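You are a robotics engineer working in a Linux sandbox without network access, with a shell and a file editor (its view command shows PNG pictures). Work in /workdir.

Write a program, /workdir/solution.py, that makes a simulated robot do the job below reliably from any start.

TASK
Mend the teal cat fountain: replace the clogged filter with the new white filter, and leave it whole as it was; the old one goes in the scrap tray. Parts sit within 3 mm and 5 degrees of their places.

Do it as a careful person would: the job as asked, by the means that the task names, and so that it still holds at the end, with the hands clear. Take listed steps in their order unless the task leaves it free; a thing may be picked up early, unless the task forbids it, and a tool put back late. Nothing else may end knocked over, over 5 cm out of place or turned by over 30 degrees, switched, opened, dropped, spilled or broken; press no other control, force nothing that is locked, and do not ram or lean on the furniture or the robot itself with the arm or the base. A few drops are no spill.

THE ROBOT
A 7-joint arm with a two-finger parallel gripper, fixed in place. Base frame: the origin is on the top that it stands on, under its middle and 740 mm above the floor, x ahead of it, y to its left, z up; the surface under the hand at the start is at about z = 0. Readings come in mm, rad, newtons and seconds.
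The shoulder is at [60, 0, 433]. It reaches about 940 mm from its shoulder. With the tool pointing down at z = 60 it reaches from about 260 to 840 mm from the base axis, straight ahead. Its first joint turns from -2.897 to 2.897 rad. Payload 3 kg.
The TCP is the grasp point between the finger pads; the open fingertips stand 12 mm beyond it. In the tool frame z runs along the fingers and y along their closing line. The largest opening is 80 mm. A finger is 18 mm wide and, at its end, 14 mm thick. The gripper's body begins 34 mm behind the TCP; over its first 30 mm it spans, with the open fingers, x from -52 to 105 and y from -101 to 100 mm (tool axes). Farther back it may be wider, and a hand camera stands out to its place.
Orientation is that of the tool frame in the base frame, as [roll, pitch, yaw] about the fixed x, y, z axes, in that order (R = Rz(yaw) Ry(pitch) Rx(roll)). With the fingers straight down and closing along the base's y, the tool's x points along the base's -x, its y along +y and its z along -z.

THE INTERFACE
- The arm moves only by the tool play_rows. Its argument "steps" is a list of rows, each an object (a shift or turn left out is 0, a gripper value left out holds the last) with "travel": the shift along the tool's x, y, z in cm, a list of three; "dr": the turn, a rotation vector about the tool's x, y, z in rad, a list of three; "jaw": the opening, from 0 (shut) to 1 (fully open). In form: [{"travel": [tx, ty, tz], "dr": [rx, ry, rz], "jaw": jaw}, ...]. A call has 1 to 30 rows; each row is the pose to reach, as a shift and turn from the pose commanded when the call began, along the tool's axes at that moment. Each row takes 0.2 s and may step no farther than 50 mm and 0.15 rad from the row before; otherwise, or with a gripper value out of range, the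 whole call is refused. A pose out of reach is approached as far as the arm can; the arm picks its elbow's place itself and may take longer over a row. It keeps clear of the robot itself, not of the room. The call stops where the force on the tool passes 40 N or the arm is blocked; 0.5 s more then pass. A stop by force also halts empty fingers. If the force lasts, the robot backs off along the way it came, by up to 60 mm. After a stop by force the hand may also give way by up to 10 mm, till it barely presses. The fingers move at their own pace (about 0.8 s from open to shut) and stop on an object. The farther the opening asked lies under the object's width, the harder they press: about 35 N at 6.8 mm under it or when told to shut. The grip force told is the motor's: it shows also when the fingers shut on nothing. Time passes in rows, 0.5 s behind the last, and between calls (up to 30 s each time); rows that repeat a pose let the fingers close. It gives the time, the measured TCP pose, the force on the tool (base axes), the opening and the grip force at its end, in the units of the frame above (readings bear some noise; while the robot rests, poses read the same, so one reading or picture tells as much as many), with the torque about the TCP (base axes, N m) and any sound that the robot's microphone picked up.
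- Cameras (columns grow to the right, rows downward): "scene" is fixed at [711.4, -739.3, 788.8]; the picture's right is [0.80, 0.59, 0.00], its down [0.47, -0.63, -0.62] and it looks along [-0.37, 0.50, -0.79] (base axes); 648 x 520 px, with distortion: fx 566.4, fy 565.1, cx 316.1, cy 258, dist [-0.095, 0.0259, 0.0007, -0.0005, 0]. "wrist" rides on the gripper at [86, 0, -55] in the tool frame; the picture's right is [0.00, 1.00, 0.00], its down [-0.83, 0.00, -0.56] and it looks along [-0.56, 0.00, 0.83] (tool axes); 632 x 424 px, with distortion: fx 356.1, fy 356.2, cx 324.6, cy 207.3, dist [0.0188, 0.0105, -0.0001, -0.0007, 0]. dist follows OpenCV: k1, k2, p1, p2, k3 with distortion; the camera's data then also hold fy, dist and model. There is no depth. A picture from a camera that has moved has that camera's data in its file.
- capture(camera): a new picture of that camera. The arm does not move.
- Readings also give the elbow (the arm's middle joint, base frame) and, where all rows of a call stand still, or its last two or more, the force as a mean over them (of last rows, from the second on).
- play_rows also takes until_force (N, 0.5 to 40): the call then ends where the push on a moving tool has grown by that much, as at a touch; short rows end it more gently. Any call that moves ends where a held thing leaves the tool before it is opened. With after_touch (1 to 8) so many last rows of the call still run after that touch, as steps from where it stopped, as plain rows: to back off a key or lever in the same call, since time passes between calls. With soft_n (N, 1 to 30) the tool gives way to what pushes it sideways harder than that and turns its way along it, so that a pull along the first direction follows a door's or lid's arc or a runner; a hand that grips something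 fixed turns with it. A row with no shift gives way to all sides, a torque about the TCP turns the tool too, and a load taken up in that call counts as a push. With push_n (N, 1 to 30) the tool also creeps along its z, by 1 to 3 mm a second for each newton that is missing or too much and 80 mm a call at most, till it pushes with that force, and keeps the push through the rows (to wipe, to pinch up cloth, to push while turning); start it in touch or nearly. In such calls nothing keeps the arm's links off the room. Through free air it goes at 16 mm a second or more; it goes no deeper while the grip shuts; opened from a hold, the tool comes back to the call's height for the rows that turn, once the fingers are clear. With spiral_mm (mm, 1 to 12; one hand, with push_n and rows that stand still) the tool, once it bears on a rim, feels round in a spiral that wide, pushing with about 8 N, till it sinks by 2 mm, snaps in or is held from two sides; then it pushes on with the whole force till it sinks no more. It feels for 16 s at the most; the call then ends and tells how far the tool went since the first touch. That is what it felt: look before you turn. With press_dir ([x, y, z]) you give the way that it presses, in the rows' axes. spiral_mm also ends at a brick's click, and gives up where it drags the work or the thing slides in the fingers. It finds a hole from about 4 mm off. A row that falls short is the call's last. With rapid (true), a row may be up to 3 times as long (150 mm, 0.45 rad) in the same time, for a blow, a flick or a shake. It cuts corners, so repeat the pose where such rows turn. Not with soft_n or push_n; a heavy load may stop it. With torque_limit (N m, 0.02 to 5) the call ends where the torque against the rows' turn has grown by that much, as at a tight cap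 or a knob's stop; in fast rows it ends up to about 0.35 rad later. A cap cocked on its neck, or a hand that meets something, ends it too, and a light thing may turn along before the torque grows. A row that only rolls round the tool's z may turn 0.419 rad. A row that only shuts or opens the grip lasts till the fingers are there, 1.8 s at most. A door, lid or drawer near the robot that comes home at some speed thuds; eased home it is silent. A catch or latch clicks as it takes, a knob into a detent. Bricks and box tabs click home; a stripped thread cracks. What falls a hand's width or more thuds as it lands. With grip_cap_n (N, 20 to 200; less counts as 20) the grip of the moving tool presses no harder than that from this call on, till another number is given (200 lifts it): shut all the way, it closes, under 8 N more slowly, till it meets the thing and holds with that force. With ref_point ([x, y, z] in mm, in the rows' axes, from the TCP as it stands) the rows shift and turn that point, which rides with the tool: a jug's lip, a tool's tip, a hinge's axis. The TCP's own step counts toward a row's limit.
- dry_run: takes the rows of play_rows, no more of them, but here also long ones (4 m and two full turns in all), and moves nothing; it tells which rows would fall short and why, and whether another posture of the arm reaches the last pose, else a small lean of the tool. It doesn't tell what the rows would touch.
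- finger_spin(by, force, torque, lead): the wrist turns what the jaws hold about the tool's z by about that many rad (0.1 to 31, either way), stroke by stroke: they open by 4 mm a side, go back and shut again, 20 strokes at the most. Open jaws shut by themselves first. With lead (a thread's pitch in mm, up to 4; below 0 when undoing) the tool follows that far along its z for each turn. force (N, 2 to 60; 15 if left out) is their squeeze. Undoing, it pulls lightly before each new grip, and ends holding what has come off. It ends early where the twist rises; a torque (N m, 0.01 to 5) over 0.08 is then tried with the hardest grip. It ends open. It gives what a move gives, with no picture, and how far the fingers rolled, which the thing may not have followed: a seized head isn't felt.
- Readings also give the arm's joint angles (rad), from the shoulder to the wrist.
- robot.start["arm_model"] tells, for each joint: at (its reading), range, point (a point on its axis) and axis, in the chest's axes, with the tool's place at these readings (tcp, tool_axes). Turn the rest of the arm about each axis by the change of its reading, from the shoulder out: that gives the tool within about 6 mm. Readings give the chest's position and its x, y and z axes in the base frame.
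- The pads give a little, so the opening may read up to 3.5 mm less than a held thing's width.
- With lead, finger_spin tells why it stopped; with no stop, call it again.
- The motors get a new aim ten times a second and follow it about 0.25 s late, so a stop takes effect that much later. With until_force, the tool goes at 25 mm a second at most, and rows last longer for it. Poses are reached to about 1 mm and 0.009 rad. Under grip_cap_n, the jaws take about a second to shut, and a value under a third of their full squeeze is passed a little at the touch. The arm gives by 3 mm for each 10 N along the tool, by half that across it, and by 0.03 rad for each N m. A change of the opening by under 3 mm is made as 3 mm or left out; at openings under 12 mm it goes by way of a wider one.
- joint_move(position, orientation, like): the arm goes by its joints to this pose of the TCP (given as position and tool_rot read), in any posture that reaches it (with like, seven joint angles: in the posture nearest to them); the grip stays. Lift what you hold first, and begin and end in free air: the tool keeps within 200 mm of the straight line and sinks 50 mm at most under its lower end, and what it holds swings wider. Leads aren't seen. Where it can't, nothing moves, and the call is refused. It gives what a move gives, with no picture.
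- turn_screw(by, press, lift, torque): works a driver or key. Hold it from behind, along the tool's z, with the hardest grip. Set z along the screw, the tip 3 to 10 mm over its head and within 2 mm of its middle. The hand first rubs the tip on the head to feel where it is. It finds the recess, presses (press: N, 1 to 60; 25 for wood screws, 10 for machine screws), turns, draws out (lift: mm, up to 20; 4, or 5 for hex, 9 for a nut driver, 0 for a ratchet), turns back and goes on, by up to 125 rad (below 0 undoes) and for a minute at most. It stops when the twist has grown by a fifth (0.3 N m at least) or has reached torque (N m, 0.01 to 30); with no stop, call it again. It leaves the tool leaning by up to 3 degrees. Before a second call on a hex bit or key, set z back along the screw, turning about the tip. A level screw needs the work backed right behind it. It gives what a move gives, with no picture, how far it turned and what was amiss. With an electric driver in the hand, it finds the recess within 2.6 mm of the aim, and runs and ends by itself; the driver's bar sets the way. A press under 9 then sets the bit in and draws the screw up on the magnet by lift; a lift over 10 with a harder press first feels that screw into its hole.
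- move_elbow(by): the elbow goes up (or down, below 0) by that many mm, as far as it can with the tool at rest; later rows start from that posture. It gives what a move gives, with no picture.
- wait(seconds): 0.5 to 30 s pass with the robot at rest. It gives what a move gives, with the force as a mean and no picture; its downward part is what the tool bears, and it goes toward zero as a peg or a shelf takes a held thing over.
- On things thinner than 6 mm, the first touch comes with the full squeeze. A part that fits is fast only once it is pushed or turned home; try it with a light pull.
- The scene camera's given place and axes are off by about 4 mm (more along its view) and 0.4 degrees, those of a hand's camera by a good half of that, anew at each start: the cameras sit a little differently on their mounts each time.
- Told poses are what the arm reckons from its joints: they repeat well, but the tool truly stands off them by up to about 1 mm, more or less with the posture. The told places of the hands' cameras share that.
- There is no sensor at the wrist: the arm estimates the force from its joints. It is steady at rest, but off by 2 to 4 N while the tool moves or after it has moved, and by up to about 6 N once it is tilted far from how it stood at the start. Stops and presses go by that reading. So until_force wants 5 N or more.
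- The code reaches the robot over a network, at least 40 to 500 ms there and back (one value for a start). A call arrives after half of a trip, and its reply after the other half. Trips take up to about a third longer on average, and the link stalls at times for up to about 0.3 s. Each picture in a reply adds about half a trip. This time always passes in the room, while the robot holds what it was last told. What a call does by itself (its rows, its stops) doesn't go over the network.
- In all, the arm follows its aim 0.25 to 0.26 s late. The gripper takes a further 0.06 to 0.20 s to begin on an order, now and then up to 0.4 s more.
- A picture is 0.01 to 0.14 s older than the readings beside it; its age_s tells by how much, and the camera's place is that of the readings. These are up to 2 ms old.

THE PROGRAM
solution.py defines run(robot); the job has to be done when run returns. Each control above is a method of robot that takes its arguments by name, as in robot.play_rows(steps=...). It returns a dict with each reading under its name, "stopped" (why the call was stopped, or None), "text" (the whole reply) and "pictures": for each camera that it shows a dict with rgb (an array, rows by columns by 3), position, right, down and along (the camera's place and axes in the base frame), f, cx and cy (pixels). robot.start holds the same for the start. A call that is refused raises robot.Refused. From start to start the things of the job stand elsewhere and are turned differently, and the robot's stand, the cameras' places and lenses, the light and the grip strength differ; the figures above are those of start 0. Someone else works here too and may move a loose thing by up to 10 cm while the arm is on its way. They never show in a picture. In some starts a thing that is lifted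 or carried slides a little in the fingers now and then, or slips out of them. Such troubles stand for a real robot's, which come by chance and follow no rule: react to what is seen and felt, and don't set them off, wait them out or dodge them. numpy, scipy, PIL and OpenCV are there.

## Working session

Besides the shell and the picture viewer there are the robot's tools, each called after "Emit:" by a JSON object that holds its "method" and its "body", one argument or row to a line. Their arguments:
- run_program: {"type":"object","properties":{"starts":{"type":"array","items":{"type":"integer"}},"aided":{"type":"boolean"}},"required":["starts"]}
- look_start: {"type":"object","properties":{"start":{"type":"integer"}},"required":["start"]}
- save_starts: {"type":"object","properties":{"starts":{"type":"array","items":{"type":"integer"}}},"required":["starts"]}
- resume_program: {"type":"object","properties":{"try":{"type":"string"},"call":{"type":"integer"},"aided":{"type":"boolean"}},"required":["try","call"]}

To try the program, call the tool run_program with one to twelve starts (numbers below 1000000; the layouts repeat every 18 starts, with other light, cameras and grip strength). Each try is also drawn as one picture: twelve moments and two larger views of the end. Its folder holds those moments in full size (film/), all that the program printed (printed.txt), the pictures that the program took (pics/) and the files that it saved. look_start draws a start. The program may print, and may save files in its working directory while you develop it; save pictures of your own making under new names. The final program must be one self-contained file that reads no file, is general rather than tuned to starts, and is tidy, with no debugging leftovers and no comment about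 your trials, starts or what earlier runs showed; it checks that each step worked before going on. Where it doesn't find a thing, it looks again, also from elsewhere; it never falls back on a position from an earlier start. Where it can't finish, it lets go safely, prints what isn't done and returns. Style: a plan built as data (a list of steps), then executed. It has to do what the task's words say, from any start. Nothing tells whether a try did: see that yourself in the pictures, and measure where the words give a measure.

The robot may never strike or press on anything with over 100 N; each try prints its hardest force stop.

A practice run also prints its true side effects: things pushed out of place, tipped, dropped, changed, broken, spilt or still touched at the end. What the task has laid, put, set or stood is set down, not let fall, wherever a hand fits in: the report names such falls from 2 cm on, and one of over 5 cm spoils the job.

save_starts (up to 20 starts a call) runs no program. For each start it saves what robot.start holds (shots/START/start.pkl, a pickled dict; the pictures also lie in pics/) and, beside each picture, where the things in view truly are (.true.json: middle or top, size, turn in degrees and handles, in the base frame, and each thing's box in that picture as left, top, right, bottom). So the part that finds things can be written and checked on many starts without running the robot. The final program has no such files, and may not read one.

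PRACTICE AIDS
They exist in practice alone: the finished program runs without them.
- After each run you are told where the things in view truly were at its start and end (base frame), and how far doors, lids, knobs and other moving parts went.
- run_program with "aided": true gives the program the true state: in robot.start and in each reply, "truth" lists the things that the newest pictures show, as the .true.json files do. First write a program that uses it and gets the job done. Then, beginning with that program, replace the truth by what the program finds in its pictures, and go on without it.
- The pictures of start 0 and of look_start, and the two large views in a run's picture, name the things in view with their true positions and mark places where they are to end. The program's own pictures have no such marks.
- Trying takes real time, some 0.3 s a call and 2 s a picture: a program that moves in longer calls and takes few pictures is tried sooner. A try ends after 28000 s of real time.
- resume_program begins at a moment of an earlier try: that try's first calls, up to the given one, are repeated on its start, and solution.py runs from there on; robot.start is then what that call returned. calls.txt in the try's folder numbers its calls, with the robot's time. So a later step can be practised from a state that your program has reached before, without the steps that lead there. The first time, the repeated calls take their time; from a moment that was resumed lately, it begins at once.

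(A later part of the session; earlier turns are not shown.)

```bash
cd /workdir && cat src/e_job.py
```

```text
# ---------------------------------------------------------------- the job

HOVER = 50      # a part is looked at from this far before the grip
OVER = 25       # a held part passes this far over other things
SPARE = 24      # the fingers stand this much wider than the part that they come for
SEEN = 0.33     # the least agreement that counts as seeing a part
CLEAR = 0.43    # the same where it is not known just where the part is
SURE = 0.55     # an agreement that ends the search for a better one
ASKEW = 0.06    # a part that is tilted more than this in the fingers is set down and taken anew
LEANS = np.arange(0, np.pi, 0.1)
TURNS = sorted(np.radians(range(-180, 180, 15)), key=abs)


def ways_to_take(body):
    """Cost, yaws, lean and grips of each way; the hand leans so as to turn a fallen part toward upright."""
    tilt, footward = body.tilt, bearing(-body.axis)
    grips = body.kind.grips[:1] if tilt < 0.5 else body.kind.grips[1:]
    if np.sin(tilt) < 0.12:
        return [(0, None, 0.7 * (tilt > 1), grips)]
    ways = [(0, [footward], np.clip(tilt - 1.1, min(tilt, 0.4), 0.7), grips),
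            (30, [footward + np.pi], -np.clip(tilt - 0.7, min(tilt, 0.4), 1.0), grips)]
    if np.sin(tilt) > 0.95:
        ways.append((200, [footward + np.pi / 2, footward - np.pi / 2], 0, [(body.height / 2, body.height - 1)]))
    return ways


def squared(part):
    """A part in the tool frame as the closing pads leave it: midway between them, and square to them."""
    axis = unit(part.axis * ([0, 1, 0] if abs(part.axis[1]) > 0.7 else [1, 0, 1]))
    return Body(part.name, part.middle * [1, 0, 1] - axis * part.height / 2, axis).toward([0.2, 0, -1])


class Job:
    """The steps of the plan, and the looking and handling that they are made of."""

    def __init__(self, robot):
        self.arm = Arm(robot)
        self.bench = Bench(self.arm.shoulder)
        self.mount = np.zeros(6)
        self.yaw = heading(self.arm.aim.axes)
        self.held, self.hold_width = None, None
        self.turned, self.hunts = dict.fromkeys(KINDS, 0.0), cycle(range(3))
        self.first_views = [View(robot.start["pictures"][camera]) for camera in ("scene", "wrist")]

    # -------- moving

    def crowding(self, pose, boxes, clouds):
        """A cost for how near the arm comes to things at this pose; infinite where it would touch."""
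        if lowest(boxes, pose) < 0:
            return np.inf
        gaps = [self.arm.gap(pose, boxes, cloud) for cloud in clouds]
        return np.inf if min(gaps) < 1 else sum(max(0, 30 - gap) ** 2 for gap in gaps)

    def best_pose(self, name, place, boxes, leans, yaws=None):
        """Of the poses place(yaw, lean), the least leaned and least crowded in reach: its cost, yaw and lean.

        The yaw that brings the named part back turned as it was at first is liked best.
        """
        clouds = self.bench.clouds()
        liked = -self.turned[name] if self.held else self.yaw + self.turned[name]
        best = (np.inf, None, None)
        for size in leans:
            for yaw, lean in product(yaws or liked + np.array(TURNS), {size, -size}):
                cost = 120 * abs(wrap(yaw - liked))
                if cost < best[0] and self.arm.reaches(place(yaw, lean)):
                    best = min(best, (cost + self.crowding(place(yaw, lean), boxes, clouds), yaw, lean),
                               key=lambda option: option[0])
            if best[0] < np.inf:
                break
        return best

    def move(self, poses, opening=None):
        poses = [self.arm.spaced(pose) for pose in poses]
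        arrived = self.arm.follow(poses, opening)
        if not arrived and not self.arm.reading["stopped"] and span(self.arm.pose, poses[-1])[0] < 20:
            arrived = self.arm.follow(line(self.arm.aim, poses[-1]))
        self.check_grip()
        if not arrived:
            raise Trouble(f"the arm did not get there ({self.arm.reading['stopped'] or 'out of reach'})")

    def rise(self, by):
        self.move(line(self.arm.aim, shifted(self.arm.aim, UP * by)))

    def travel(self, goal, opening=None):
        """Goes to the pose, as low as it can while well clear of everything."""
        boxes, points = hand_boxes(opening or self.arm.width), np.concatenate(self.bench.clouds())
        if self.held:
            boxes = np.concatenate([boxes, [[self.held.cloud.min(0), self.held.cloud.max(0) + 8 * UP]]])
        least = max(self.arm.aim.position[2], goal.position[2])
        for height in np.arange(least, max(least + 1, 420), 10):
            route = [self.arm.spaced(pose) for pose in self.arm.route(goal, height)]
            level = [pose for pose in route if pose.position[2] > height - 1]
            if not self.arm.twists(level) and all(min(self.arm.gap(pose, boxes, points), lowest(boxes, pose)) > 15
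                                                  for pose in level):
                break
        self.move(route, opening)

    def overlook(self, point, height, turn=0.0):
        """A pose in easy reach from which the hand camera looks down on the point."""
        distance, direction = self.arm.polar(point)
        return self.arm.round_pose(np.clip(distance, 345, 700), direction, height, -turn)

    def unhook(self):
        """Brings the arm out from behind its stand's pole, by drawing it in and swinging it round."""
        for place in ((450, 3.1, 450), (140, 3.1, 700), (140, 1.3, 700), (400, 1.3, 400)):
            self.move(self.arm.route(self.arm.round_pose(*place), max(place[2], self.arm.aim.position[2])))

    def straighten(self):
        """Sets a twisted arm straight, high over the table."""
        if self.arm.twisted:
            goal = self.overlook(self.arm.aim.position, 340)
            with suppress(Trouble):
                self.travel(goal)
            with suppress(Trouble):
                self.arm.untwist(goal)

    # -------- looking

    def carried(self):
        """The held part where it is now."""
        pose = self.arm.pose
        return self.held.moved(pose.position, pose.axes)

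    def glance(self, camera="wrist"):
        view = self.arm.look(camera, self.mount * (camera == "wrist"))
        for box in finger_boxes(self.arm.width):
            view.cover(corners(box, self.arm.pose))
        return self.bench.take_in(view)

    def besides(self, *names):
        """The known bodies that may hide those named."""
        return [body for body in self.bench.bodies if body.name not in names] + ([self.carried()] if self.held else [])

    def spot_fountain(self, view, near, radius):
        group = [body.moved(at_height(near - self.bench.fountain[0].foot, 0)) for body in self.bench.fountain]
        others = self.besides(*[body.name for body in group])
        fits = search(view, [group], others, 20)
        if not fits or fits[0].score < SURE:
            fits = best_of(fits + search(view, [group], others, radius), 1)
        if not fits or fits[0].score < SEEN:
            return False
        self.bench.fountain = [old.moved(at_height(new.foot - old.foot, 0))
                               for old, new in zip(self.bench.fountain, fits[0].bodies)]
        return True

    def spot_tray(self, view, near, radius):
        tray = find_tray(view, near, radius + 80)
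        if tray is not None:
            self.bench.tray = tray
        return tray is not None

    def fit_part(self, view, guesses, radius, count, spread):
        """The fits of a part that have its colour, best first; weak ones where it was not found are left out."""
        others = self.besides(guesses[0].name)
        fits = search(view, [[guess] for guess in guesses], others, radius, count, spread)
        vacant = self.bench.vacant[guesses[0].name]
        return [fit for fit in fits if fit.score > SEEN and colouring(view, fit.bodies[0], others) > 0.4
                and all(np.linalg.norm(fit.bodies[0].middle - point) > 15 or fit.score > SURE for point in vacant)]

    def spot_standing(self, name, view, near, radius):
        for fit in self.fit_part(view, [Body(name, at_height(near, 0))], radius, 5, STANDING)[:1]:
            if fit.score > SURE and colouring(view, fit.bodies[0], self.besides(name)) > 0.7:
                self.bench.put(fit.bodies[0])
                return True
        return False

    def spot_fallen(self, name, view, near, radius):
        """Looks for the part at rest on the table, then anyhow on or in the fountain."""
        seat, rests = self.bench.seat(name).foot, KINDS[name].rests
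        stages = [(resting(name, near, 0, rests), radius)]
        if np.linalg.norm((seat - near)[:2]) < 250:
            floors = [floor for floor in (6.5, 26, 46, 60, 76, 94) if floor < self.bench.top]
            stages += [([Body(name, seat + UP * z) for z in range(0, 40, 4)], 6)]
            stages += [(resting(name, seat, floor, rests), 90) for floor in floors]
            stages += [(resting(name, seat, floor, range(12, 170, 13)), 90) for floor in floors]
        fits = []
        for count, (guesses, reach) in enumerate(stages):
            fits = best_of(fits + self.fit_part(view, guesses, reach, 10, TUMBLED), 1)
            if fits and fits[0].score > SURE and count:
                break
        if fits and fits[0].score > CLEAR:
            self.bench.put(fits[0].bodies[0])
            return True
        return False

    def hunt(self, what, spot, near):
        """Looks for a thing from three sides of the place, then all over the table, till spot finds it."""
        places = [(near, 230, turn) for turn in np.roll((0, 1.3, -1.3), next(self.hunts))]
        for distance, turn in ((350, 0), (350, -0.7), (620, -0.5), (620, 0), (620, 0.5), (350, 0.7)):
            point = at_height(self.arm.shoulder, 0) + spin(UP * (self.arm.polar(near)[1] + turn))[:, 0] * distance
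            if self.bench.bare[np.linalg.norm(self.bench.plan.points - point, axis=2) < 100].mean() > 0.4:
                places.append((point, 330, 0))
        for count, (point, height, turn) in enumerate(places):
            self.travel(self.overlook(point, height, turn), None if self.held else FULL_OPEN)
            if spot(self.glance(), point, 1.2 * height) or (count % 3 == 2 and spot(self.glance("scene"), near, 600)):
                return
        raise Trouble(f"the {what} was not found")

    def find_lost(self, name):
        """Looks for a part from where it was last; one that shows nowhere may be under the dish."""
        try:
            self.hunt(name, partial(self.spot_fallen, name), self.bench.lost[name])
        except Trouble as trouble:
            if self.bench.fountain[-1].name == "dish":
                raise Buried(name, "dish") from trouble
            raise

    def find_fountain(self, view):
        """Finds the fountain anew and tells whether it still stands where it was."""
        before = self.bench.fountain[0].foot
        if self.spot_fountain(view, before, 130):
            return np.linalg.norm(self.bench.fountain[0].foot - before) < 15
        self.hunt("fountain", self.spot_fountain, before)
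        return False

    def find_part(self, name, view):
        """Finds the part anew and tells whether it still lies as it did."""
        if self.bench.mounted(name):
            return self.find_fountain(view)
        before = self.bench.body(name)
        standing = not before.tilt and not before.foot[2]
        fits = self.fit_part(view, [before, before.flipped()], 20, 6, STANDING if standing else TUMBLED)
        if fits and fits[0].score > CLEAR:
            self.bench.put(fits[0].bodies[0].toward(before.axis))
        else:
            self.bench.lose(before)
            if not self.spot_fallen(name, view, before.middle, 130):
                self.bench.vacant[name].append(before.middle)
                self.find_lost(name)
                return False
        after = self.bench.body(name)
        return after.axis @ before.axis > 0.99 and np.linalg.norm(after.middle - before.middle) < 20

    def measure(self, body, view, radius=6):
        """The part's own fit near where it should be, free to tilt a little, or None."""
        fits = search(view, [[body]], self.besides(body.name), radius, 3, (4, 4, 3, 0.05, 0.05, 0.05))
        return fits[0].bodies[0] if fits and fits[0].score > SEEN else None

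    def measure_held(self, view):
        """Notes how the part lies in the fingers now."""
        pose = self.arm.pose
        fit = fit_held(view, self.carried(), pose)
        if fit.score > SEEN:
            self.held = fit.bodies[0].moved(-pose.position).moved(turn=pose.axes.T)

    # -------- handling

    def check_grip(self):
        stop = self.arm.reading["stopped"] or ""
        if self.held and (self.arm.width < self.hold_width - 5 or "left the tool" in stop):
            part, self.held = self.carried(), None
            self.turned[part.name] = 0.0
            self.bench.lose(part)
            raise Trouble(f"the {part.name} slipped out of the fingers")

    def plan_grip(self, body):
        """How to take the part: a function from the part to the tool's pose, its width there, and the opening."""
        def place(part, yaw, lean, height, back, slant):
            return backed(Pose(part.point(height), pointing(yaw, slant + lean)), back)

        options = [(cost + 100 * lean + 8 * rank - body.point(height)[2] + 10 * back + 3 * (SPARE - spare),
                    yaws, lean, partial(place, height=height, back=back, slant=slant), width, spare)
                   for cost, yaws, slant, grips in ways_to_take(body) for rank, (height, width) in enumerate(grips)
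                   for lean, back, spare in product(LEANS[:10], (0, 3, 6, 9), (SPARE, 12, 6))]
        for _, yaws, lean, pose_for, width, spare in sorted(options, key=lambda option: option[0]):
            opening = min(width + spare, FULL_OPEN)
            boxes = hand_boxes(opening, width + 6)
            _, yaw, lean = self.best_pose(body.name, partial(pose_for, body), boxes, [lean], yaws)
            if yaw is not None:
                return partial(pose_for, yaw=yaw, lean=lean), width, opening
        if not self.bench.mounted(body.name):
            self.bench.lose(body)
            if self.bench.in_basin(body.middle) and self.bench.fountain[-1].name in ("dish", "riser pipe"):
                raise Buried(body.name, self.bench.fountain[-1].name)
        raise Trouble(f"the hand cannot get at the {body.name}")

    def approach(self, name):
        """Brings the open fingers round the part; gives the part as seen just before, and its width there."""
        self.straighten()
        if self.bench.body(name) is None:
            self.find_lost(name)
        for _ in range(5):
            pose_for, width, opening = self.plan_grip(self.bench.body(name))
            self.travel(backed(pose_for(self.bench.body(name)), HOVER), opening)
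            view = self.glance()
            if self.find_part(name, view):
                boxes = hand_boxes(opening, width + 6)
                if self.crowding(pose_for(self.bench.body(name)), boxes, self.bench.clouds()) < np.inf:
                    break
        else:
            raise Trouble(f"the {name} does not stay put")
        body = self.bench.body(name)
        if self.bench.mounted(name):
            body = self.measure(body, view) or body
        pose = pose_for(body)
        for force in (6, 9):
            self.arm.feel(backed(pose, min(HOVER - 4, span(self.arm.aim, pose)[0])), pose, 4.8, opening, force)
            if span(self.arm.pose, pose)[0] < 3:
                return body, width
        self.move(line(self.arm.aim, backed(pose, HOVER)))
        raise Trouble(f"the fingers met something on their way to the {name}")

    def pick(self, name):
        """Grips the part as it lies, by degrees so as not to jolt it, and draws it off its seat."""
        body, width = self.approach(name)
        self.arm.heard = ""
        for opening in (width + 3, width - 2, 0):
            self.arm.grip(opening)
        if abs(self.arm.width - width) > 4:
            self.let_go(width + SPARE)
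            raise Trouble(f"the fingers missed the {name}")
        pose = self.arm.pose
        self.held, self.hold_width = squared(body.moved(-pose.position).moved(turn=pose.axes.T)), self.arm.width
        self.turned[name] -= heading(pose.axes)
        self.bench.remove(name)
        if not self.draw_off():
            self.let_go(width + SPARE)
            self.bench.fountain.append(body)
            raise Trouble(f"the {name} does not come off")

    def draw_off(self):
        """Lifts the held part a little and tells whether it came free; if not, the hand goes back."""
        base, load = self.arm.aim, self.arm.load
        self.move([shifted(base, UP * z) for z in (2, 4, 6, 8, 8, 8)])
        if self.arm.load - load < 7:
            return True
        self.move([shifted(base, UP * z) for z in (6, 4, 2, 1, 0, 0)])
        return False

    def take(self, name):
        """Ends holding the part upright; one that has fallen over or turned in the fingers is stood up first."""
        for _ in range(6):
            if not self.held:
                self.pick(name)
            if self.held.tilt > np.pi - ASKEW:
                return
            self.stand()
        raise Trouble(f"the {name} could not be stood up")

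    def held_lean(self):
        """The lean of the tool at which the held part is most nearly upright; none if it is held by its ends."""
        return np.arctan2(-self.held.axis[0], -self.held.axis[2]) * (abs(self.held.axis[1]) < 0.7)

    def standing(self, point, yaw, lean):
        """The tool's pose that rests the held part on the point, that far from upright."""
        axes = pointing(yaw, self.held_lean() + lean)
        part = self.held.moved(turn=axes)
        return Pose(point - at_height(part.foot, part.bottom), axes)

    def hover(self, point, height, leans):
        """Brings the held part to that height over the point, and looks at it and at what is below."""
        boxes = hand_boxes(self.hold_width + 14)
        _, yaw, lean = self.best_pose(self.held.name, partial(self.standing, point), boxes, leans)
        if yaw is None:
            raise Trouble(f"the hand cannot get the {self.held.name} there")
        self.travel(shifted(self.standing(point, yaw, lean), UP * (height - point[2])))
        view = self.glance()
        self.measure_held(view)
        return view, partial(self.standing, yaw=yaw, lean=lean)

    def lower(self, goal):
        """Lowers the held part till it bears on something, and tells how far above the goal that is."""
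        for force in (6, 9):
            start = Pose(at_height(goal.position, self.arm.aim.position[2] - 1), goal.axes)
            self.arm.feel(start, shifted(goal, -3 * UP), 2.5, force=force)
            self.check_grip()
            short = self.arm.pose.position[2] - goal.position[2]
            if short < 2:
                break
        return short

    def push_home(self, goal):
        """Lowers the held part to the goal, working it in where it needs that, and tells whether it went home."""
        def short():
            return self.arm.pose.position[2] - goal.position[2]

        def home():
            return "snap" in self.arm.heard if self.held.name in SNAPS else short() < 2

        self.arm.heard = ""
        self.lower(goal)
        for force in (17, 23, 30) if self.held.name in SNAPS else (10, 10):
            if not home():
                push = self.arm.work_in if short() > 3 else self.arm.press
                push(force)
                self.check_grip()
        return home()

    def let_go(self, opening=None):
        """Opens the fingers and draws the hand back."""
        if self.held:
            self.turned[self.held.name] += heading(self.arm.pose.axes)
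        self.held = None
        self.arm.grip(opening or self.arm.width + 14)
        self.move(line(self.arm.aim, backed(self.arm.aim, HOVER)))

    def free_spot(self):
        """A place on the bare table, near the fountain, where the held part can be set down most nearly upright."""
        room, points = self.bench.room()[::4, ::4].ravel(), self.bench.plan.points[::4, ::4].reshape(-1, 3)
        reach = np.linalg.norm((points - self.arm.shoulder)[:, :2], axis=1)
        costs = (0.3 * np.maximum(self.held.radius + 50 + self.held.height - room, 0) ** 2
                 + 0.2 * np.maximum(np.abs(reach - 540) - 150, 0) ** 2
                 + np.linalg.norm(points - self.bench.fountain[0].foot, axis=1))
        costs[room < self.held.radius + 22] = np.inf
        boxes = hand_boxes(self.hold_width + SPARE)
        for lean in LEANS[LEANS > abs(self.held_lean()) - 1.35]:
            best, least = None, np.inf
            for i in np.argsort(costs)[:100]:
                if costs[i] < least:
                    cost = costs[i] + self.best_pose(self.held.name, partial(self.standing, points[i]), boxes, [lean])[0]
                    best, least = (points[i], cost) if cost < least else (best, least)
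            if best is not None:
                return best, lean
        raise Trouble(f"there is no room for the {self.held.name}")

    def stand(self):
        """Sets the held part down on the bare table and sees how it stands."""
        name, (spot, lean) = self.held.name, self.free_spot()
        _, pose_for = self.hover(spot, OVER, [lean])
        if self.lower(pose_for(spot)) > 5:
            self.bench.block(spot, 60)
            self.rise(HOVER)
            raise Trouble(f"something is in the way of the {name}")
        part = self.carried()
        self.bench.put(Body(name, at_height(part.foot, 0)))
        self.let_go()
        if part.tilt > 0.3:
            self.bench.lose(part)
            self.find_lost(name)
        else:
            self.find_part(name, self.glance())

    def insert(self, name):
        """Lines the part up over its seat, pushes it home and lets go."""
        for _ in range(5):
            self.take(name)
            view, pose_for = self.hover(self.bench.seat(name).foot, self.bench.top + OVER, [0])
            if self.find_fountain(view) and self.held.tilt > np.pi - ASKEW:
                break
        else:
            raise Trouble(f"the {name} could not be lined up")
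        seat = self.bench.seat(name)
        if not self.push_home(pose_for(seat.foot)) and self.draw_off():
            self.rise(self.bench.top + OVER - self.carried().foot[2])
            raise Trouble(f"the {name} did not go home")
        self.bench.fountain.append(Body(name, at_height(self.carried().foot, seat.foot[2])))
        self.let_go()

    def tray_spot(self):
        """The tray's middle, or a little nearer where that is hard to reach."""
        middle = at_height(self.bench.tray, TRAY_FLOOR)
        distance, direction = self.arm.polar(middle)
        return middle - np.clip(distance - 750, 0, 14) * spin(UP * direction)[:, 0]

    # -------- steps

    def survey(self):
        """Finds the leaflet, the bare table and the fountain from afar."""
        self.bench.leaflet = find_leaflet(self.first_views)
        for view in self.first_views:
            self.bench.take_in(view)
        middle = at_height(self.arm.aim.position, 0)
        self.rise(max(320 - self.arm.aim.position[2], 0))
        if self.arm.hooked:
            self.unhook()
        self.straighten()
        self.bench.fountain = [Body(name, middle + UP * KINDS[name].seat) for name in WHOLE]
        if not any(self.spot_fountain(view, middle, 750) for view in self.first_views):
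            self.hunt("fountain", self.spot_fountain, middle)

    def calibrate(self):
        """Finds how the hand camera sits on its mount, from three sides of the fountain."""
        basin = self.bench.fountain[0].foot
        self.yaw, views = self.arm.polar(basin)[1], []
        side = 1.2 if wrap(heading(self.arm.aim.axes) - self.yaw) > 0 else -1.2
        for turn in (side, 0, -side):
            self.travel(self.overlook(basin, 185, turn))
            views.append(self.glance())
        self.spot_fountain(views[1], basin, 130)
        score, mount, fountain = max((calibrate(views, self.bench.fountain, depth) for depth in range(-8, 9, 4)),
                                     key=lambda result: result[0])
        if score < CLEAR:
            self.hunt("fountain", self.spot_fountain, basin)
            raise Trouble("the fountain was not where it had been seen")
        self.mount, self.bench.fountain = mount, fountain

    def find_supplies(self):
        """Finds the tray and the white filter."""
        views, near = [self.glance("scene"), *self.first_views], self.bench.fountain[0].foot
        for what, spot in (("tray", self.spot_tray), ("white filter", partial(self.spot_standing, "white filter"))):
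            if not any(spot(view, near, 750) for view in views):
                self.hunt(what, spot, near)

    def set_aside(self, name):
        """Stands the part on the bare table."""
        self.take(name)
        self.stand()

    def scrap(self, name):
        """Stands the part in the scrap tray."""
        self.take(name)
        for _ in range(4):
            before = self.tray_spot()
            view, pose_for = self.hover(before, 60, LEANS[:7])
            if not self.spot_tray(view, before, 130):
                self.hunt("tray", self.spot_tray, before)
            elif np.linalg.norm(self.tray_spot() - before) < 25:
                break
        else:
            raise Trouble("the tray does not stay put")
        if self.lower(pose_for(self.tray_spot())) > 5:
            self.rise(HOVER)
            raise Trouble("something is in the way in the tray")
        part = Body(name, at_height(self.carried().foot, TRAY_FLOOR))
        self.bench.put(part)
        self.let_go()
        self.find_part(name, self.glance())
        if not self.bench.in_tray(self.bench.body(name).middle):
            raise Trouble(f"the {name} is not in the tray")

    def fit(self, name):
        """Sets the part on its seat in the fountain and sees that it sits right."""
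        if not self.bench.mounted(name):
            self.insert(name)
        view = self.glance()
        self.find_fountain(view)
        seat, part = self.bench.seat(name), self.measure(self.bench.body(name), view)
        if part is None or np.linalg.norm(part.middle - seat.middle) > 3 or part.tilt > 0.08:
            self.bench.lose(seat)
            raise Trouble(f"the {name} does not sit right")
        self.bench.fountain[-1] = Body(name, at_height(part.middle, seat.foot[2]))

    def withdraw(self):
        """Takes the hand clear and sees that the fountain is whole."""
        self.travel(self.overlook(self.bench.fountain[0].foot, 230), FULL_OPEN)
        self.find_fountain(self.glance())

    def give_up(self):
        """Sets down what the hand holds, if need be right where it is, and takes the hand clear."""
        with suppress(Trouble):
            if self.held:
                self.stand()
        with suppress(Trouble):
            if self.held:
                self.lower(shifted(self.arm.aim, -UP * self.carried().bottom))
                self.let_go()
        with suppress(Trouble):
            self.rise(max(230 - self.arm.aim.position[2], 0))


Step = namedtuple("Step", "words action parts")
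PLAN = [
    Step("find the fountain", Job.survey, ()),
    Step("calibrate the hand camera", Job.calibrate, ()),
    Step("find the tray and the white filter", Job.find_supplies, ()),
    Step("take off the spout", Job.set_aside, ("spout",)),
    Step("take off the dish", Job.set_aside, ("dish",)),
    Step("take off the riser pipe", Job.set_aside, ("riser pipe",)),
    Step("take off the pump cover", Job.set_aside, ("pump cover",)),
    Step("put the clogged filter in the scrap tray", Job.scrap, ("clogged filter",)),
    Step("fit the white filter", Job.fit, ("white filter",)),
    Step("fit the pump cover", Job.fit, ("pump cover",)),
    Step("fit the riser pipe", Job.fit, ("riser pipe",)),
    Step("fit the dish", Job.fit, ("dish",)),
    Step("fit the spout", Job.fit, ("spout",)),
    Step("take the hand clear", Job.withdraw, ()),
]
ATTEMPTS = 5


def detour(part, above):
    """The steps that get a part out of the basin from under another."""
    return [Step(f"take off the {above}", Job.set_aside, (above,)),
            Step(f"get the {part} out of the basin", Job.set_aside, (part,)),
            Step(f"fit the {above}", Job.fit, (above,))]


def carry_out(job, steps):
    """Carries out the steps, each one anew after a trouble, and gives those that are left undone."""
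    for number, step in enumerate(steps):
        for _ in range(ATTEMPTS):
            try:
                step.action(job, *step.parts)
                break
            except Buried as buried:
                left = carry_out(job, detour(*buried.args))
                if left:
                    return left + steps[number:]
            except Trouble as trouble:
                print(f"While trying to {step.words}: {trouble}.")
                with suppress(Trouble):
                    job.straighten()
        else:
            return steps[number:]
    return []


def run(robot):
    job = Job(robot)
    left = carry_out(job, PLAN)
    if left:
        job.give_up()
        print("Not done: " + "; ".join(step.words for step in left) + ".")
    else:
        print("The fountain is whole with the white filter in it; the clogged one is in the scrap tray.")
```

```bash
cd /workdir && ls dev && cat dev/wrap.py dev/x5.py dev/x7.py dev/keys.py dev/common.py dev/sumr.py dev/last.py
```

```text
ba.pkl
ba.py
common.py
ds8.py
e1.py
e2.py
e3.py
e4.py
e5.py
jumps.py
keys.py
last.py
lay.py
lib0.py
m1.py
m2.py
mont.py
prof.py
slips.py
sp1.py
sp2.py
sumr.py
t1.py
t2.py
t3.py
t4.py
t5.py
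t6.py
v0.py
vis.py
wrap.py
x1.py
x2.py
x3.py
x4.py
x5.py
x6.py
x7.py
yaws.py


# ======== development wrapper (not part of the final program)
import pickle as _pk, time as _tm, traceback as _tb
import builtins as _bi
_tf = open('trace.txt', 'w')
def print(*a, **k):
    _bi.print(*a, file=_tf, flush=True)
    if not str(a[0]).startswith(' '): _bi.print(*[str(x)[-420:] for x in a])
np.set_printoptions(precision=1, suppress=True, linewidth=200)
def _slim(o):
    o = dict(o)
    if 'pictures' in o: o['pictures'] = {c: {k: v for k, v in p.items() if k != 'rgb'} for c, p in o['pictures'].items()}
    return o
class _Rec:
    def __init__(s, robot):
        s.r, s.start, s.Refused, s.log, s.n = robot, robot.start, robot.Refused, [('start', {}, _slim(robot.start))], 0
    def __getattr__(s, name):
        def call(**kw):
            out = getattr(s.r, name)(**kw); s.n += 1
            s.log.append((name, kw, _slim(out)))
            if name == 'capture': print('  #%d pic %s' % (s.n, kw['camera']))
            elif 'position' in out:
                print('  #%d t%.0f %s n%d %s p %s rot %s q %s F %s w %s %s' % (s.n, out['time'], '' if name == 'play_rows' else name, len(kw.get('steps', [])), {k: v for k, v in kw.items() if k not in ('steps', 'position', 'orientation', 'like')} or '', out['position'], np.round(out['tool_rot'], 2).tolist(), np.array(out['joint angles']), np.array(out['ft_force']), out['width'], (out['stopped'] or '')[:200].replace("the force on the tool changed by as much as was asked; the commanded pose now lies on the row's line, as far along as the tool got", 'touch')), {k: v for k, v in out.items() if k not in s.start and k not in ('truth',) and 'mean' not in k and 'joints allow' not in k and 'stopped in' not in k} or '')
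            return out
        return call
def _trace(cls, name, show):
    f = getattr(cls, name) if cls else globals()[name]
    def g(*a, **k):
        t = _tm.process_time(); out = f(*a, **k)
        print('   ', name, show(a, out), '%.1fs' % (_tm.process_time() - t)); return out
    setattr(cls, name, g) if cls else globals().__setitem__(name, g)
_b = lambda b: '%s %s tilt %.1f head %.0f' % (b.name, b.foot, np.degrees(b.tilt), np.degrees(bearing(b.axis)))
_trace(None, 'search', lambda a, o: 'n%d r%d ' % (len(a[1]), a[3]) + (_b(o[0].bodies[0]) + ' col %.2f ' % colouring(a[0], o[0].bodies[0], a[2]) if o else a[1][0][0].name) + str([round(f.score, 2) for f in o[:3]]))
_trace(None, 'calibrate', lambda a, o: '%.2f %s %s' % (o[0], o[1][:3], np.degrees(o[1][3:]) * 10))
_trace(None, 'find_tray', lambda a, o: o)
_trace(None, 'find_leaflet', lambda a, o: o)
_trace(Job, 'measure_held', lambda a, o: 'HELD %s %s lean %.1f agree %.2f' % (a[0].held.name, a[0].held.foot, np.degrees(a[0].held_lean()), agreement(a[1], [a[0].carried()])))
_trace(Job, 'free_spot', lambda a, o: o)
_trace(Job, 'lower', lambda a, o: 'short %.1f' % o)
_trace(Job, 'plan_grip', lambda a, o: '%s %s' % (_b(a[1]), {k: round(float(v), 2) for k, v in o[0].keywords.items()}))
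_now = [None, None]
def _told(step):
    def action(job, *a):
        if _now[1] != step.words: print(' STEP', step.words)
        _now[:] = job, step.words
        return step.action(job, *a)
    return step._replace(action=action)
PLAN = [_told(s) for s in PLAN]
_detour = detour
def detour(*a):
    print('DETOUR', a); return [_told(s) for s in _detour(*a)]
_run = run
def run(robot):
    rec = _Rec(robot)
    try: _run(rec)
    except Exception: print(_tb.format_exc())
    finally:
        _pk.dump(rec.log, open('log.pkl', 'wb'))

# ---- artificial drops
import sys as _sys
_drops = {}
_move = Job.move
def _dropping(self, poses, opening=None):
    words = _now[1]
    if self.held and words in _drops and _sys._getframe(1).f_code.co_name == 'travel':
        share = _drops.pop(words)
        k = max(1, int(share * len(poses)))
        _move(self, poses[:k])
        print('DROP', self.held.name, self.carried().foot, 'fountain', self.bench.fountain[0].foot)
        self.arm.grip(min(80, self.arm.width + 12)); self.arm.follow([self.arm.aim] * 3); self.arm.grip(0)
        self.arm.reading = dict(self.arm.reading, stopped='the held thing left the tool')
        self.check_grip()
    return _move(self, poses, opening)
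Job.move = _dropping
_run2 = run
def run(robot):
    rng = np.random.default_rng(int(np.asarray(robot.start['pictures']['scene']['rgb']).sum()))
    steps = [s.words for s in PLAN if s.parts]
    for i in rng.choice(len(steps), 2, replace=False):
        _drops[steps[i]] = round(float(rng.uniform(0.1, 1.0)), 2)
    print(' DROPS', _drops)
    _run2(robot)

# ---- how a dropped part comes to rest
import os as _os, sys as _sys
_CASES = {'dish': [5, 8, 11, 14, 18, 24, 32, 40, 50, 62, 78, 100]}
_move = Job.move
class _End(Exception): pass
def _case(robot):
    key = int(np.asarray(robot.start['pictures']['scene']['rgb'])[::7, ::7].sum())
    return _KEYS.get(key, key % 12)
def _dropping(self, poses, opening=None):
    if self.held and self.held.name == 'dish' and _sys._getframe(1).f_code.co_name == 'travel':
        r = _CASES['dish'][_n[0]]; c = self.bench.fountain[0].foot
        top = max(p.position[2] for p in poses)
        d = unit(at_height(poses[-1].position - c, 0))
        up = Pose(at_height(self.arm.aim.position, top), self.arm.aim.axes)
        _move(self, line(self.arm.aim, up) + line(up, shifted(up, d * r)))
        print('DROP', r, self.carried().foot, 'fountain', c)
        self.arm.grip(min(80, self.arm.width + 12)); self.arm.follow([self.arm.aim] * 3); self.held = None
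        for turn in (0, 1.3, -1.3):
            self.travel(self.overlook(c, 230, turn), 80); self.glance()
        self.glance('scene')
        t = [t for t in self.arm.reading['truth'] if 'dish' in t['name']]
        print('REST', t and (np.round(np.hypot(*(np.array(t[0]['centre']) - c)[:2])), t[0]['centre'][2], t[0]['tilt'], t[0]['foot_top_z']))
        q = self.arm.reading['joint angles']
        self.arm.call(self.arm.robot.move_elbow, by=100)
        print('ELBOW', np.round(q, 2).tolist(), np.round(self.arm.reading['joint angles'], 2).tolist(), self.arm.pose.position - self.arm.aim.position)
        raise _End
    return _move(self, poses, opening)
Job.move = _dropping
_n = [0]
_carry = carry_out
def carry_out(job, steps):
    try: return _carry(job, steps)
    except _End: return []
_run2 = run
def run(robot):
    _n[0] = _case(robot); print(' CWD', _os.getcwd(), _n)
    _run2(robot)
import sys,pickle,numpy as np
print('_KEYS =',{int(np.asarray(pickle.load(open(f'/workdir/shots/{s}/start.pkl','rb'))['pictures']['scene']['rgb'])[::7,::7].sum()):i for i,s in enumerate(sys.argv[1:])})
import sys, glob, pickle, json, time, os
src=''.join(open(f).read() for f in sorted(glob.glob('/workdir/src/*.py')))
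exec(compile(src,'sol','exec'))
np.set_printoptions(precision=2,suppress=True,linewidth=200)
def things(s):
    o={}
    for k in (s%18,s%18+18):
        for c in ('scene','wrist'):
            for t in json.load(open(f'/workdir/shots/{k}/pics/000_{c}.true.json'))['things']: o[t['name']]=t
    return o
def draw(v,bodies,scale=1,crop=None,text=''):
    im=cv2.resize(v.rgb[:,:,::-1],None,fx=scale,fy=scale,interpolation=cv2.INTER_CUBIC if scale>=1 else cv2.INTER_AREA)
    for b in bodies:
        p,n=b.edges(v,[o for o in bodies if o is not b]); uv=v.project(p)
        for u in (uv[v.shows(uv)]+.5)*scale-.5: cv2.circle(im,(int(round(u[0]*16)),int(round(u[1]*16))),int(max(8,16*scale/3)),(0,0,255),-1,cv2.LINE_AA,4)
    if crop: im=im[int(crop[1]*scale):int(crop[3]*scale),int(crop[0]*scale):int(crop[2]*scale)].copy()
    cv2.putText(im,text,(4,14),0,0.45,(0,255,255),1)
    return im
def tile(ims,cols,out='/workdir/pics/a.png'):
    h=max(i.shape[0] for i in ims); w=max(i.shape[1] for i in ims); rows=(len(ims)+cols-1)//cols
    W=np.zeros((rows*h,cols*w,3),np.uint8)
    for k,i in enumerate(ims): W[k//cols*h:k//cols*h+i.shape[0],k%cols*w:k%cols*w+i.shape[1]]=i
    cv2.imwrite(out,W)

def pic(run, n):
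    f=glob.glob(f'/workdir/runs/{run}/pics/{n:03d}_*.png')[0]
    d=json.load(open(f[:-4]+'.json')); d['rgb']=cv2.imread(f)[:,:,::-1]; return d
def tool_pose(d):
    cam=np.array([d['right'],d['down'],d['along']]).T
    C=np.array([[0,1,0],[-0.8270,0,-0.5622],[-0.5622,0,0.8270]]).T
    R=Rotation.from_matrix(cam@C.T).as_matrix()
    return Pose(np.array(d['position'])-R@[86,0,-55],R)
def wview(run,n,width=80,mount=np.zeros(6)):
    d=pic(run,n); v=View(d,mount); v.pose=tool_pose(d)
    for box in finger_boxes(width): v.cover(corners(box,v.pose))
    return v

import re
def runlog(run):
    """[(call number, View with .pose/.width/.truth, trace lines that follow)] of a run's wrist pictures, and its mount"""
    log=pickle.load(open(f'/workdir/runs/{run}/log.pkl','rb'))
    T=open(f'/workdir/runs/{run}/trace.txt').read().split('\n')
    cal=[re.match(r'\s+calibrate (\S+) \[([^\]]*)\] \[([^\]]*)\]',l) for l in T]; cal=max((c for c in cal if c),key=lambda c:float(c.group(1)))
    mount=np.r_[[float(x) for x in cal.group(2).split()],np.radians([float(x)/10 for x in cal.group(3).split()])]
    files=sorted(f for f in glob.glob(f'/workdir/runs/{run}/pics/*.png'))[2:]
    caps=[i for i,c in enumerate(log) if c[0]=='capture']
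    out=[]
    for i,f in zip(caps,files):
        k=next(n for n,l in enumerate(T) if l.startswith('  #%d pic'%i)); lines=[]
        for l in T[k+1:]:
            if l.startswith('  #'): break
            lines.append(l)
        r=next(c[2] for c in log[i::-1] if 'position' in c[2])
        out.append(dict(n=i,file=f,lines=lines,reading=r,truth=log[i][2].get('truth'),cam=log[i][1]['camera'],mount=mount))
    return out
def view_of(e):
    d=json.load(open(e['file'][:-4]+'.json')); d['rgb']=cv2.imread(e['file'])[:,:,::-1]
    v=View(d,e['mount']*(e['cam']=='wrist')); r=e['reading']
    v.pose=Pose(np.array(r['position']),Rotation.from_euler('xyz',r['tool_rot']).as_matrix())
    for box in finger_boxes(r['width']): v.cover(corners(box,v.pose))
    return v
def nums(s): return np.array([float(x) for x in re.search(r'\[([^\]]*)\]',s).group(1).split()])
import sys,glob,re,pickle,numpy as np
for r in sorted(glob.glob(f'/workdir/runs/{sys.argv[1]}_*'),key=lambda r:int(r.split('start')[1])):
    L=open(r+'/trace.txt').read().split('\n'); out=[]; mq=0
    for l in L:
        if l.startswith(' STEP'): out.append('|'+l.split()[-1][:2] if 'put the' not in l else '|scr')
        elif l.startswith('  #') and ' pic ' not in l:
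            h=re.search(r"'heard': '([^']*)'",l); n=re.search(r' n(\d+) ',l).group(1)
            q=[float(x) for x in re.search(r' q \[([^\]]*)\]',l).group(1).split()]; mq=max(mq,abs(q[2]),abs(q[4]))
            if 'push_n' in l:
                w=re.search(r"first touch': \[([^\]]*)\]",l); out.append('SP%s(%s)'%(re.search(r"push_n': (\d+)",l).group(1),w.group(1).replace(' ','') if w else ''))
            if h and not(h.group(1)=='pop' and n=='6'): out.append(h.group(1)+('@n'+n if 'pop' in h.group(1) else ''))
            if 'leant' in l: out.append('LEANT')
            if 'out of reach' in l: out.append('OOR')
        elif 'lower short' in l:
            v=float(l.split()[2])
            if v>1.9: out.append('s%.0f'%v)
        elif 'HELD' in l:
            m=re.search(r'\[([^\]]*)\] lean (\S+) agree (\S+)',l); f=[float(x) for x in m.group(1).split()]
            if abs(float(m.group(2)))>2 or float(m.group(3))<0.42 or abs(f[0])>2.5 or min(abs(f[2]-g) for g in (14,16,28,29,30,42))>2.5: out.append('H%s/%s/%s'%(f,m.group(2),m.group(3)))
        elif l and not l.startswith(' ') and not l.startswith('The fountain is'): out.append('!!'+l.split(':')[-1][-40:])
    print(r.split('_')[-1],'q%.1f'%mq,' '.join(out[2:]))
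from common import *
ims=[]
for a in sys.argv[1:]:
    run,k=a.split(':'); fs=sorted(glob.glob(f'/workdir/runs/{run}/pics/*.png')); f=fs[int(k)]
    im=cv2.imread(f); cv2.putText(im,run+' '+os.path.basename(f),(4,14),0,0.5,(0,255,255),1); ims.append(im)
tile(ims,min(len(ims),2 if len(ims)<5 else 3))
```

```bash
cd /workdir && ls runs | tail -30; ls runs/033_start27; cat runs/033_start27/trace.txt | tail -30
```

```text
031_start25
031_start26
031_start27
031_start28
031_start29
031_start32
032_start21
032_start24
032_start25
032_start27
032_start37
032_start38
032_start39
032_start40
032_start41
032_start42
032_start43
032_start45
033_start10
033_start11
033_start12
033_start13
033_start2
033_start27
033_start3
033_start4
033_start5
033_start6
033_start8
033_start9
calls.txt
film
film.png
log.pkl
pics
printed.txt
solution.py
trace.txt
    try: _run(rec)
         ~~~~^^^^^
  File "solution.py", line 1486, in run
    left = carry_out(job, PLAN)
  File "solution.py", line 1583, in carry_out
    try: return _carry(job, steps)
                ~~~~~~^^^^^^^^^^^^
  File "solution.py", line 1469, in carry_out
    step.action(job, *step.parts)
    ~~~~~~~~~~~^^^^^^^^^^^^^^^^^^
  File "solution.py", line 1538, in action
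    return step.action(job, *a)
           ~~~~~~~~~~~^^^^^^^^^
  File "solution.py", line 1382, in set_aside
    self.take(name)
    ~~~~~~~~~^^^^^^
  File "solution.py", line 1220, in take
    self.pick(name)
    ~~~~~~~~~^^^^^^
  File "solution.py", line 1191, in pick
    body, width = self.approach(name)
                  ~~~~~~~~~~~~~^^^^^^
  File "solution.py", line 1167, in approach
    self.find_lost(name)
    ~~~~~~~~~~~~~~^^^^^^
  File "solution.py", line 1088, in find_lost
    self.hunt(name, partial(self.spot_fallen, name), self.bench.lost[name])
                                                     ~~~~~~~~~~~~~~~^^^^^^
KeyError: 'dish'
```

```bash
cd /workdir && cut -c1-230 runs/033_start9/trace.txt | grep -v '^    ' | head -70
```

```text
 CWD /workdir/runs/033_start9 [1]
 STEP find the fountain
  #1 t2  n2  p [437.2, 169.1, 320.0] rot [-3.14, 0.0, 3.14] q [ 0.4 -0.2  0.   2.6  0.   0.7  0.4] F [ 0.8 -1.5 -0.9] w 80.0  
 STEP calibrate the hand camera
  #2 t8  n20  p [404.4, -13.8, 185.0] rot [3.14, 0.0, -1.98] q [ 0.4  0.  -0.5  2.9  0.1  0.2 -1.3] F [ 0.  -1.6  0.9] w 80.0  
  #3 pic wrist
  #4 t13  n19  p [404.4, -12.9, 184.9] rot [3.14, 0.0, 3.1] q [ 0.3  0.  -0.4  2.9  0.   0.2 -0. ] F [-0.2 -1.1  1.9] w 80.0  
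  #5 pic wrist
  #6 t18  n19  p [404.6, -13.9, 184.9] rot [-3.14, 0.0, 1.9] q [ 0.2  0.  -0.2  2.9  0.   0.2  1.2] F [ 0.2 -1.2  0.6] w 80.0  
  #7 pic wrist
 STEP find the tray and the white filter
  #8 pic scene
 STEP take off the spout
  #9 t34  n20  p [355.9, -1.0, 160.9] rot [-3.14, -0.0, 3.1] q [ 0.5  0.1 -0.4  3.   0.3  0.1 -0.2] F [-0.3 -0.4  1.5] w 55.0  
  #10 pic wrist
  #11 t38  n12 {'until_force': 6} p [353.0, -1.2, 110.6] rot [-3.14, -0.0, 3.1] q [-0.1  0.3  0.3  2.9  0.7 -0.1 -0.5] F [0.6 1.1 1.7] w 55.0  
  #12 t40  n2  p [353.0, -1.2, 110.6] rot [-3.14, -0.0, 3.1] q [-0.1  0.3  0.3  2.9  0.7 -0.1 -0.5] F [0.6 1.2 2. ] w 34.0  
  #13 t41  n2  p [353.0, -1.2, 110.5] rot [-3.14, -0.0, 3.1] q [-0.1  0.3  0.3  2.9  0.7 -0.1 -0.5] F [1.  0.5 1.5] w 31.0  {'heard': 'pop, pop'}
  #14 t42  n2  p [353.0, -1.2, 110.5] rot [-3.14, -0.0, 3.1] q [-0.1  0.3  0.3  2.9  0.7 -0.1 -0.5] F [1.1 0.7 1.3] w 30.7  {'heard': 'snap'}
  #15 t44  n6  p [353.2, -1.1, 118.2] rot [-3.14, -0.0, 3.1] q [-0.   0.3  0.2  2.9  0.7 -0.1 -0.5] F [ 0.5 -1.3 -1. ] w 30.7  
  #16 t49  n19  p [503.5, -180.2, 38.6] rot [-3.14, 0.01, 3.1] q [-0.2  0.7 -0.1  2.3  0.6  0.1 -0.8] F [ 1.4 -1.1  1.4] w 30.7  
  #17 pic wrist
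  #18 t53  n12 {'until_force': 6} p [504.2, -179.9, 13.9] rot [-3.14, 0.01, 3.1] q [-0.2  0.8 -0.1  2.3  0.6  0.1 -0.8] F [ 0.2 -0.3  2. ] w 30.7 stopped in row 12: touch 
  #19 t54  n2  p [504.1, -179.9, 13.8] rot [-3.14, 0.01, 3.1] q [-0.2  0.8 -0.1  2.3  0.6  0.1 -0.8] F [ 0.  -0.5  1.4] w 44.8  
  #20 t56  n3  p [504.7, -179.4, 64.3] rot [3.14, 0.0, 3.1] q [-0.1  0.7 -0.2  2.3  0.6  0.2 -0.8] F [-0.2 -2.3 -0.7] w 44.8  
  #21 pic wrist
 STEP take off the dish
  #22 t60  n15  p [352.9, -1.8, 141.5] rot [3.14, 0.0, 3.1] q [ 0.2  0.2 -0.   3.   0.6  0.  -0.4] F [ 0.6 -1.2 -0.4] w 56.8  
  #23 pic wrist
  #24 t64  n11 {'until_force': 6} p [353.0, -1.6, 90.8] rot [3.14, -0.0, 3.1] q [-0.2  0.4  0.3  2.9  0.7 -0.2 -0.5] F [ 1.7 -0.1  3.1] w 56.8  
  #25 t65  n2  p [353.0, -1.6, 90.8] rot [3.14, -0.0, 3.1] q [-0.2  0.4  0.3  2.9  0.7 -0.2 -0.5] F [1.3 0.  3.1] w 35.8  
  #26 t66  n2  p [352.9, -1.6, 90.8] rot [3.14, -0.0, 3.1] q [-0.2  0.4  0.3  2.9  0.7 -0.2 -0.5] F [ 1.3 -0.6  3.3] w 33.0  
  #27 t68  n2  p [353.0, -1.6, 90.8] rot [3.14, -0.0, 3.1] q [-0.2  0.4  0.3  2.9  0.7 -0.2 -0.5] F [ 0.9 -1.7  1.8] w 32.8  
  #28 t69  n6  p [352.9, -1.5, 99.1] rot [3.14, -0.0, 3.1] q [-0.1  0.4  0.3  2.9  0.7 -0.2 -0.5] F [ 0.  -3.  -1.6] w 32.8  
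  #29 t71  n5  p [360.1, -5.8, 148.9] rot [3.14, -0.0, 3.1] q [ 0.3  0.1 -0.2  3.   0.5  0.1 -0.4] F [-0.4  0.  -1.2] w 32.6  
DROP 8 [359.7  -5.8 132.9] fountain [352.6  -1.7   0. ]
  #30 t73  n2  p [360.1, -5.8, 148.8] rot [3.14, -0.0, 3.1] q [ 0.3  0.1 -0.2  3.   0.5  0.1 -0.4] F [-0.8  0.1 -0.2] w 44.6  
  #31 t74  n3  p [360.1, -5.8, 148.8] rot [3.14, -0.0, 3.1] q [ 0.3  0.1 -0.2  3.   0.5  0.1 -0.4] F [-0.6  0.3 -0.3] w 44.6  
  #32 t76  n7  p [404.5, -1.5, 230.0] rot [3.14, 0.0, 3.13] q [ 0.5 -0.2 -0.6  2.9 -0.3  0.4  0.2] F [-2.8 -0.4  1.7] w 79.6  
  #33 pic wrist
  #34 t80  n16  p [405.2, -1.4, 229.8] rot [3.14, 0.0, -1.85] q [ 0.7 -0.2 -0.8  2.9 -0.4  0.4 -1.1] F [-0.3 -1.7 -1.3] w 79.6  
  #35 pic wrist
  #36 t86  n22  p [405.4, -1.5, 230.1] rot [3.14, 0.0, 2.22] q [ 0.3 -0.2 -0.4  2.9 -0.2  0.4  1. ] F [-1.8 -0.3  0.2] w 79.6  
  #37 t88  n8  p [404.9, -1.7, 229.8] rot [3.14, 0.0, 1.84] q [ 0.3 -0.2 -0.3  2.9 -0.1  0.4  1.4] F [-1.7  0.2 -0.5] w 79.6  
  #38 pic wrist
  #39 pic scene
REST (np.float64(30.0), 68.0, 71, [-20.0, 157.0])
  #40 t90 move_elbow n0 {'by': 100} p [405.0, -1.7, 229.9] rot [3.14, 0.0, 1.84] q [ 0.3 -0.2 -0.3  2.9 -0.1  0.4  1.4] F [-1.7  0.2 -0.6] w 79.6  {'out of reach, approached as far as the arm can': 'row 1'}
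ELBOW [0.29, -0.17, -0.33, 2.9, -0.15, 0.4, 1.4] [0.29, -0.17, -0.33, 2.9, -0.15, 0.4, 1.4] [ 0.2  0.2 -0.1]
The fountain is whole with the white filter in it; the clogged one is in the scrap tray.
```

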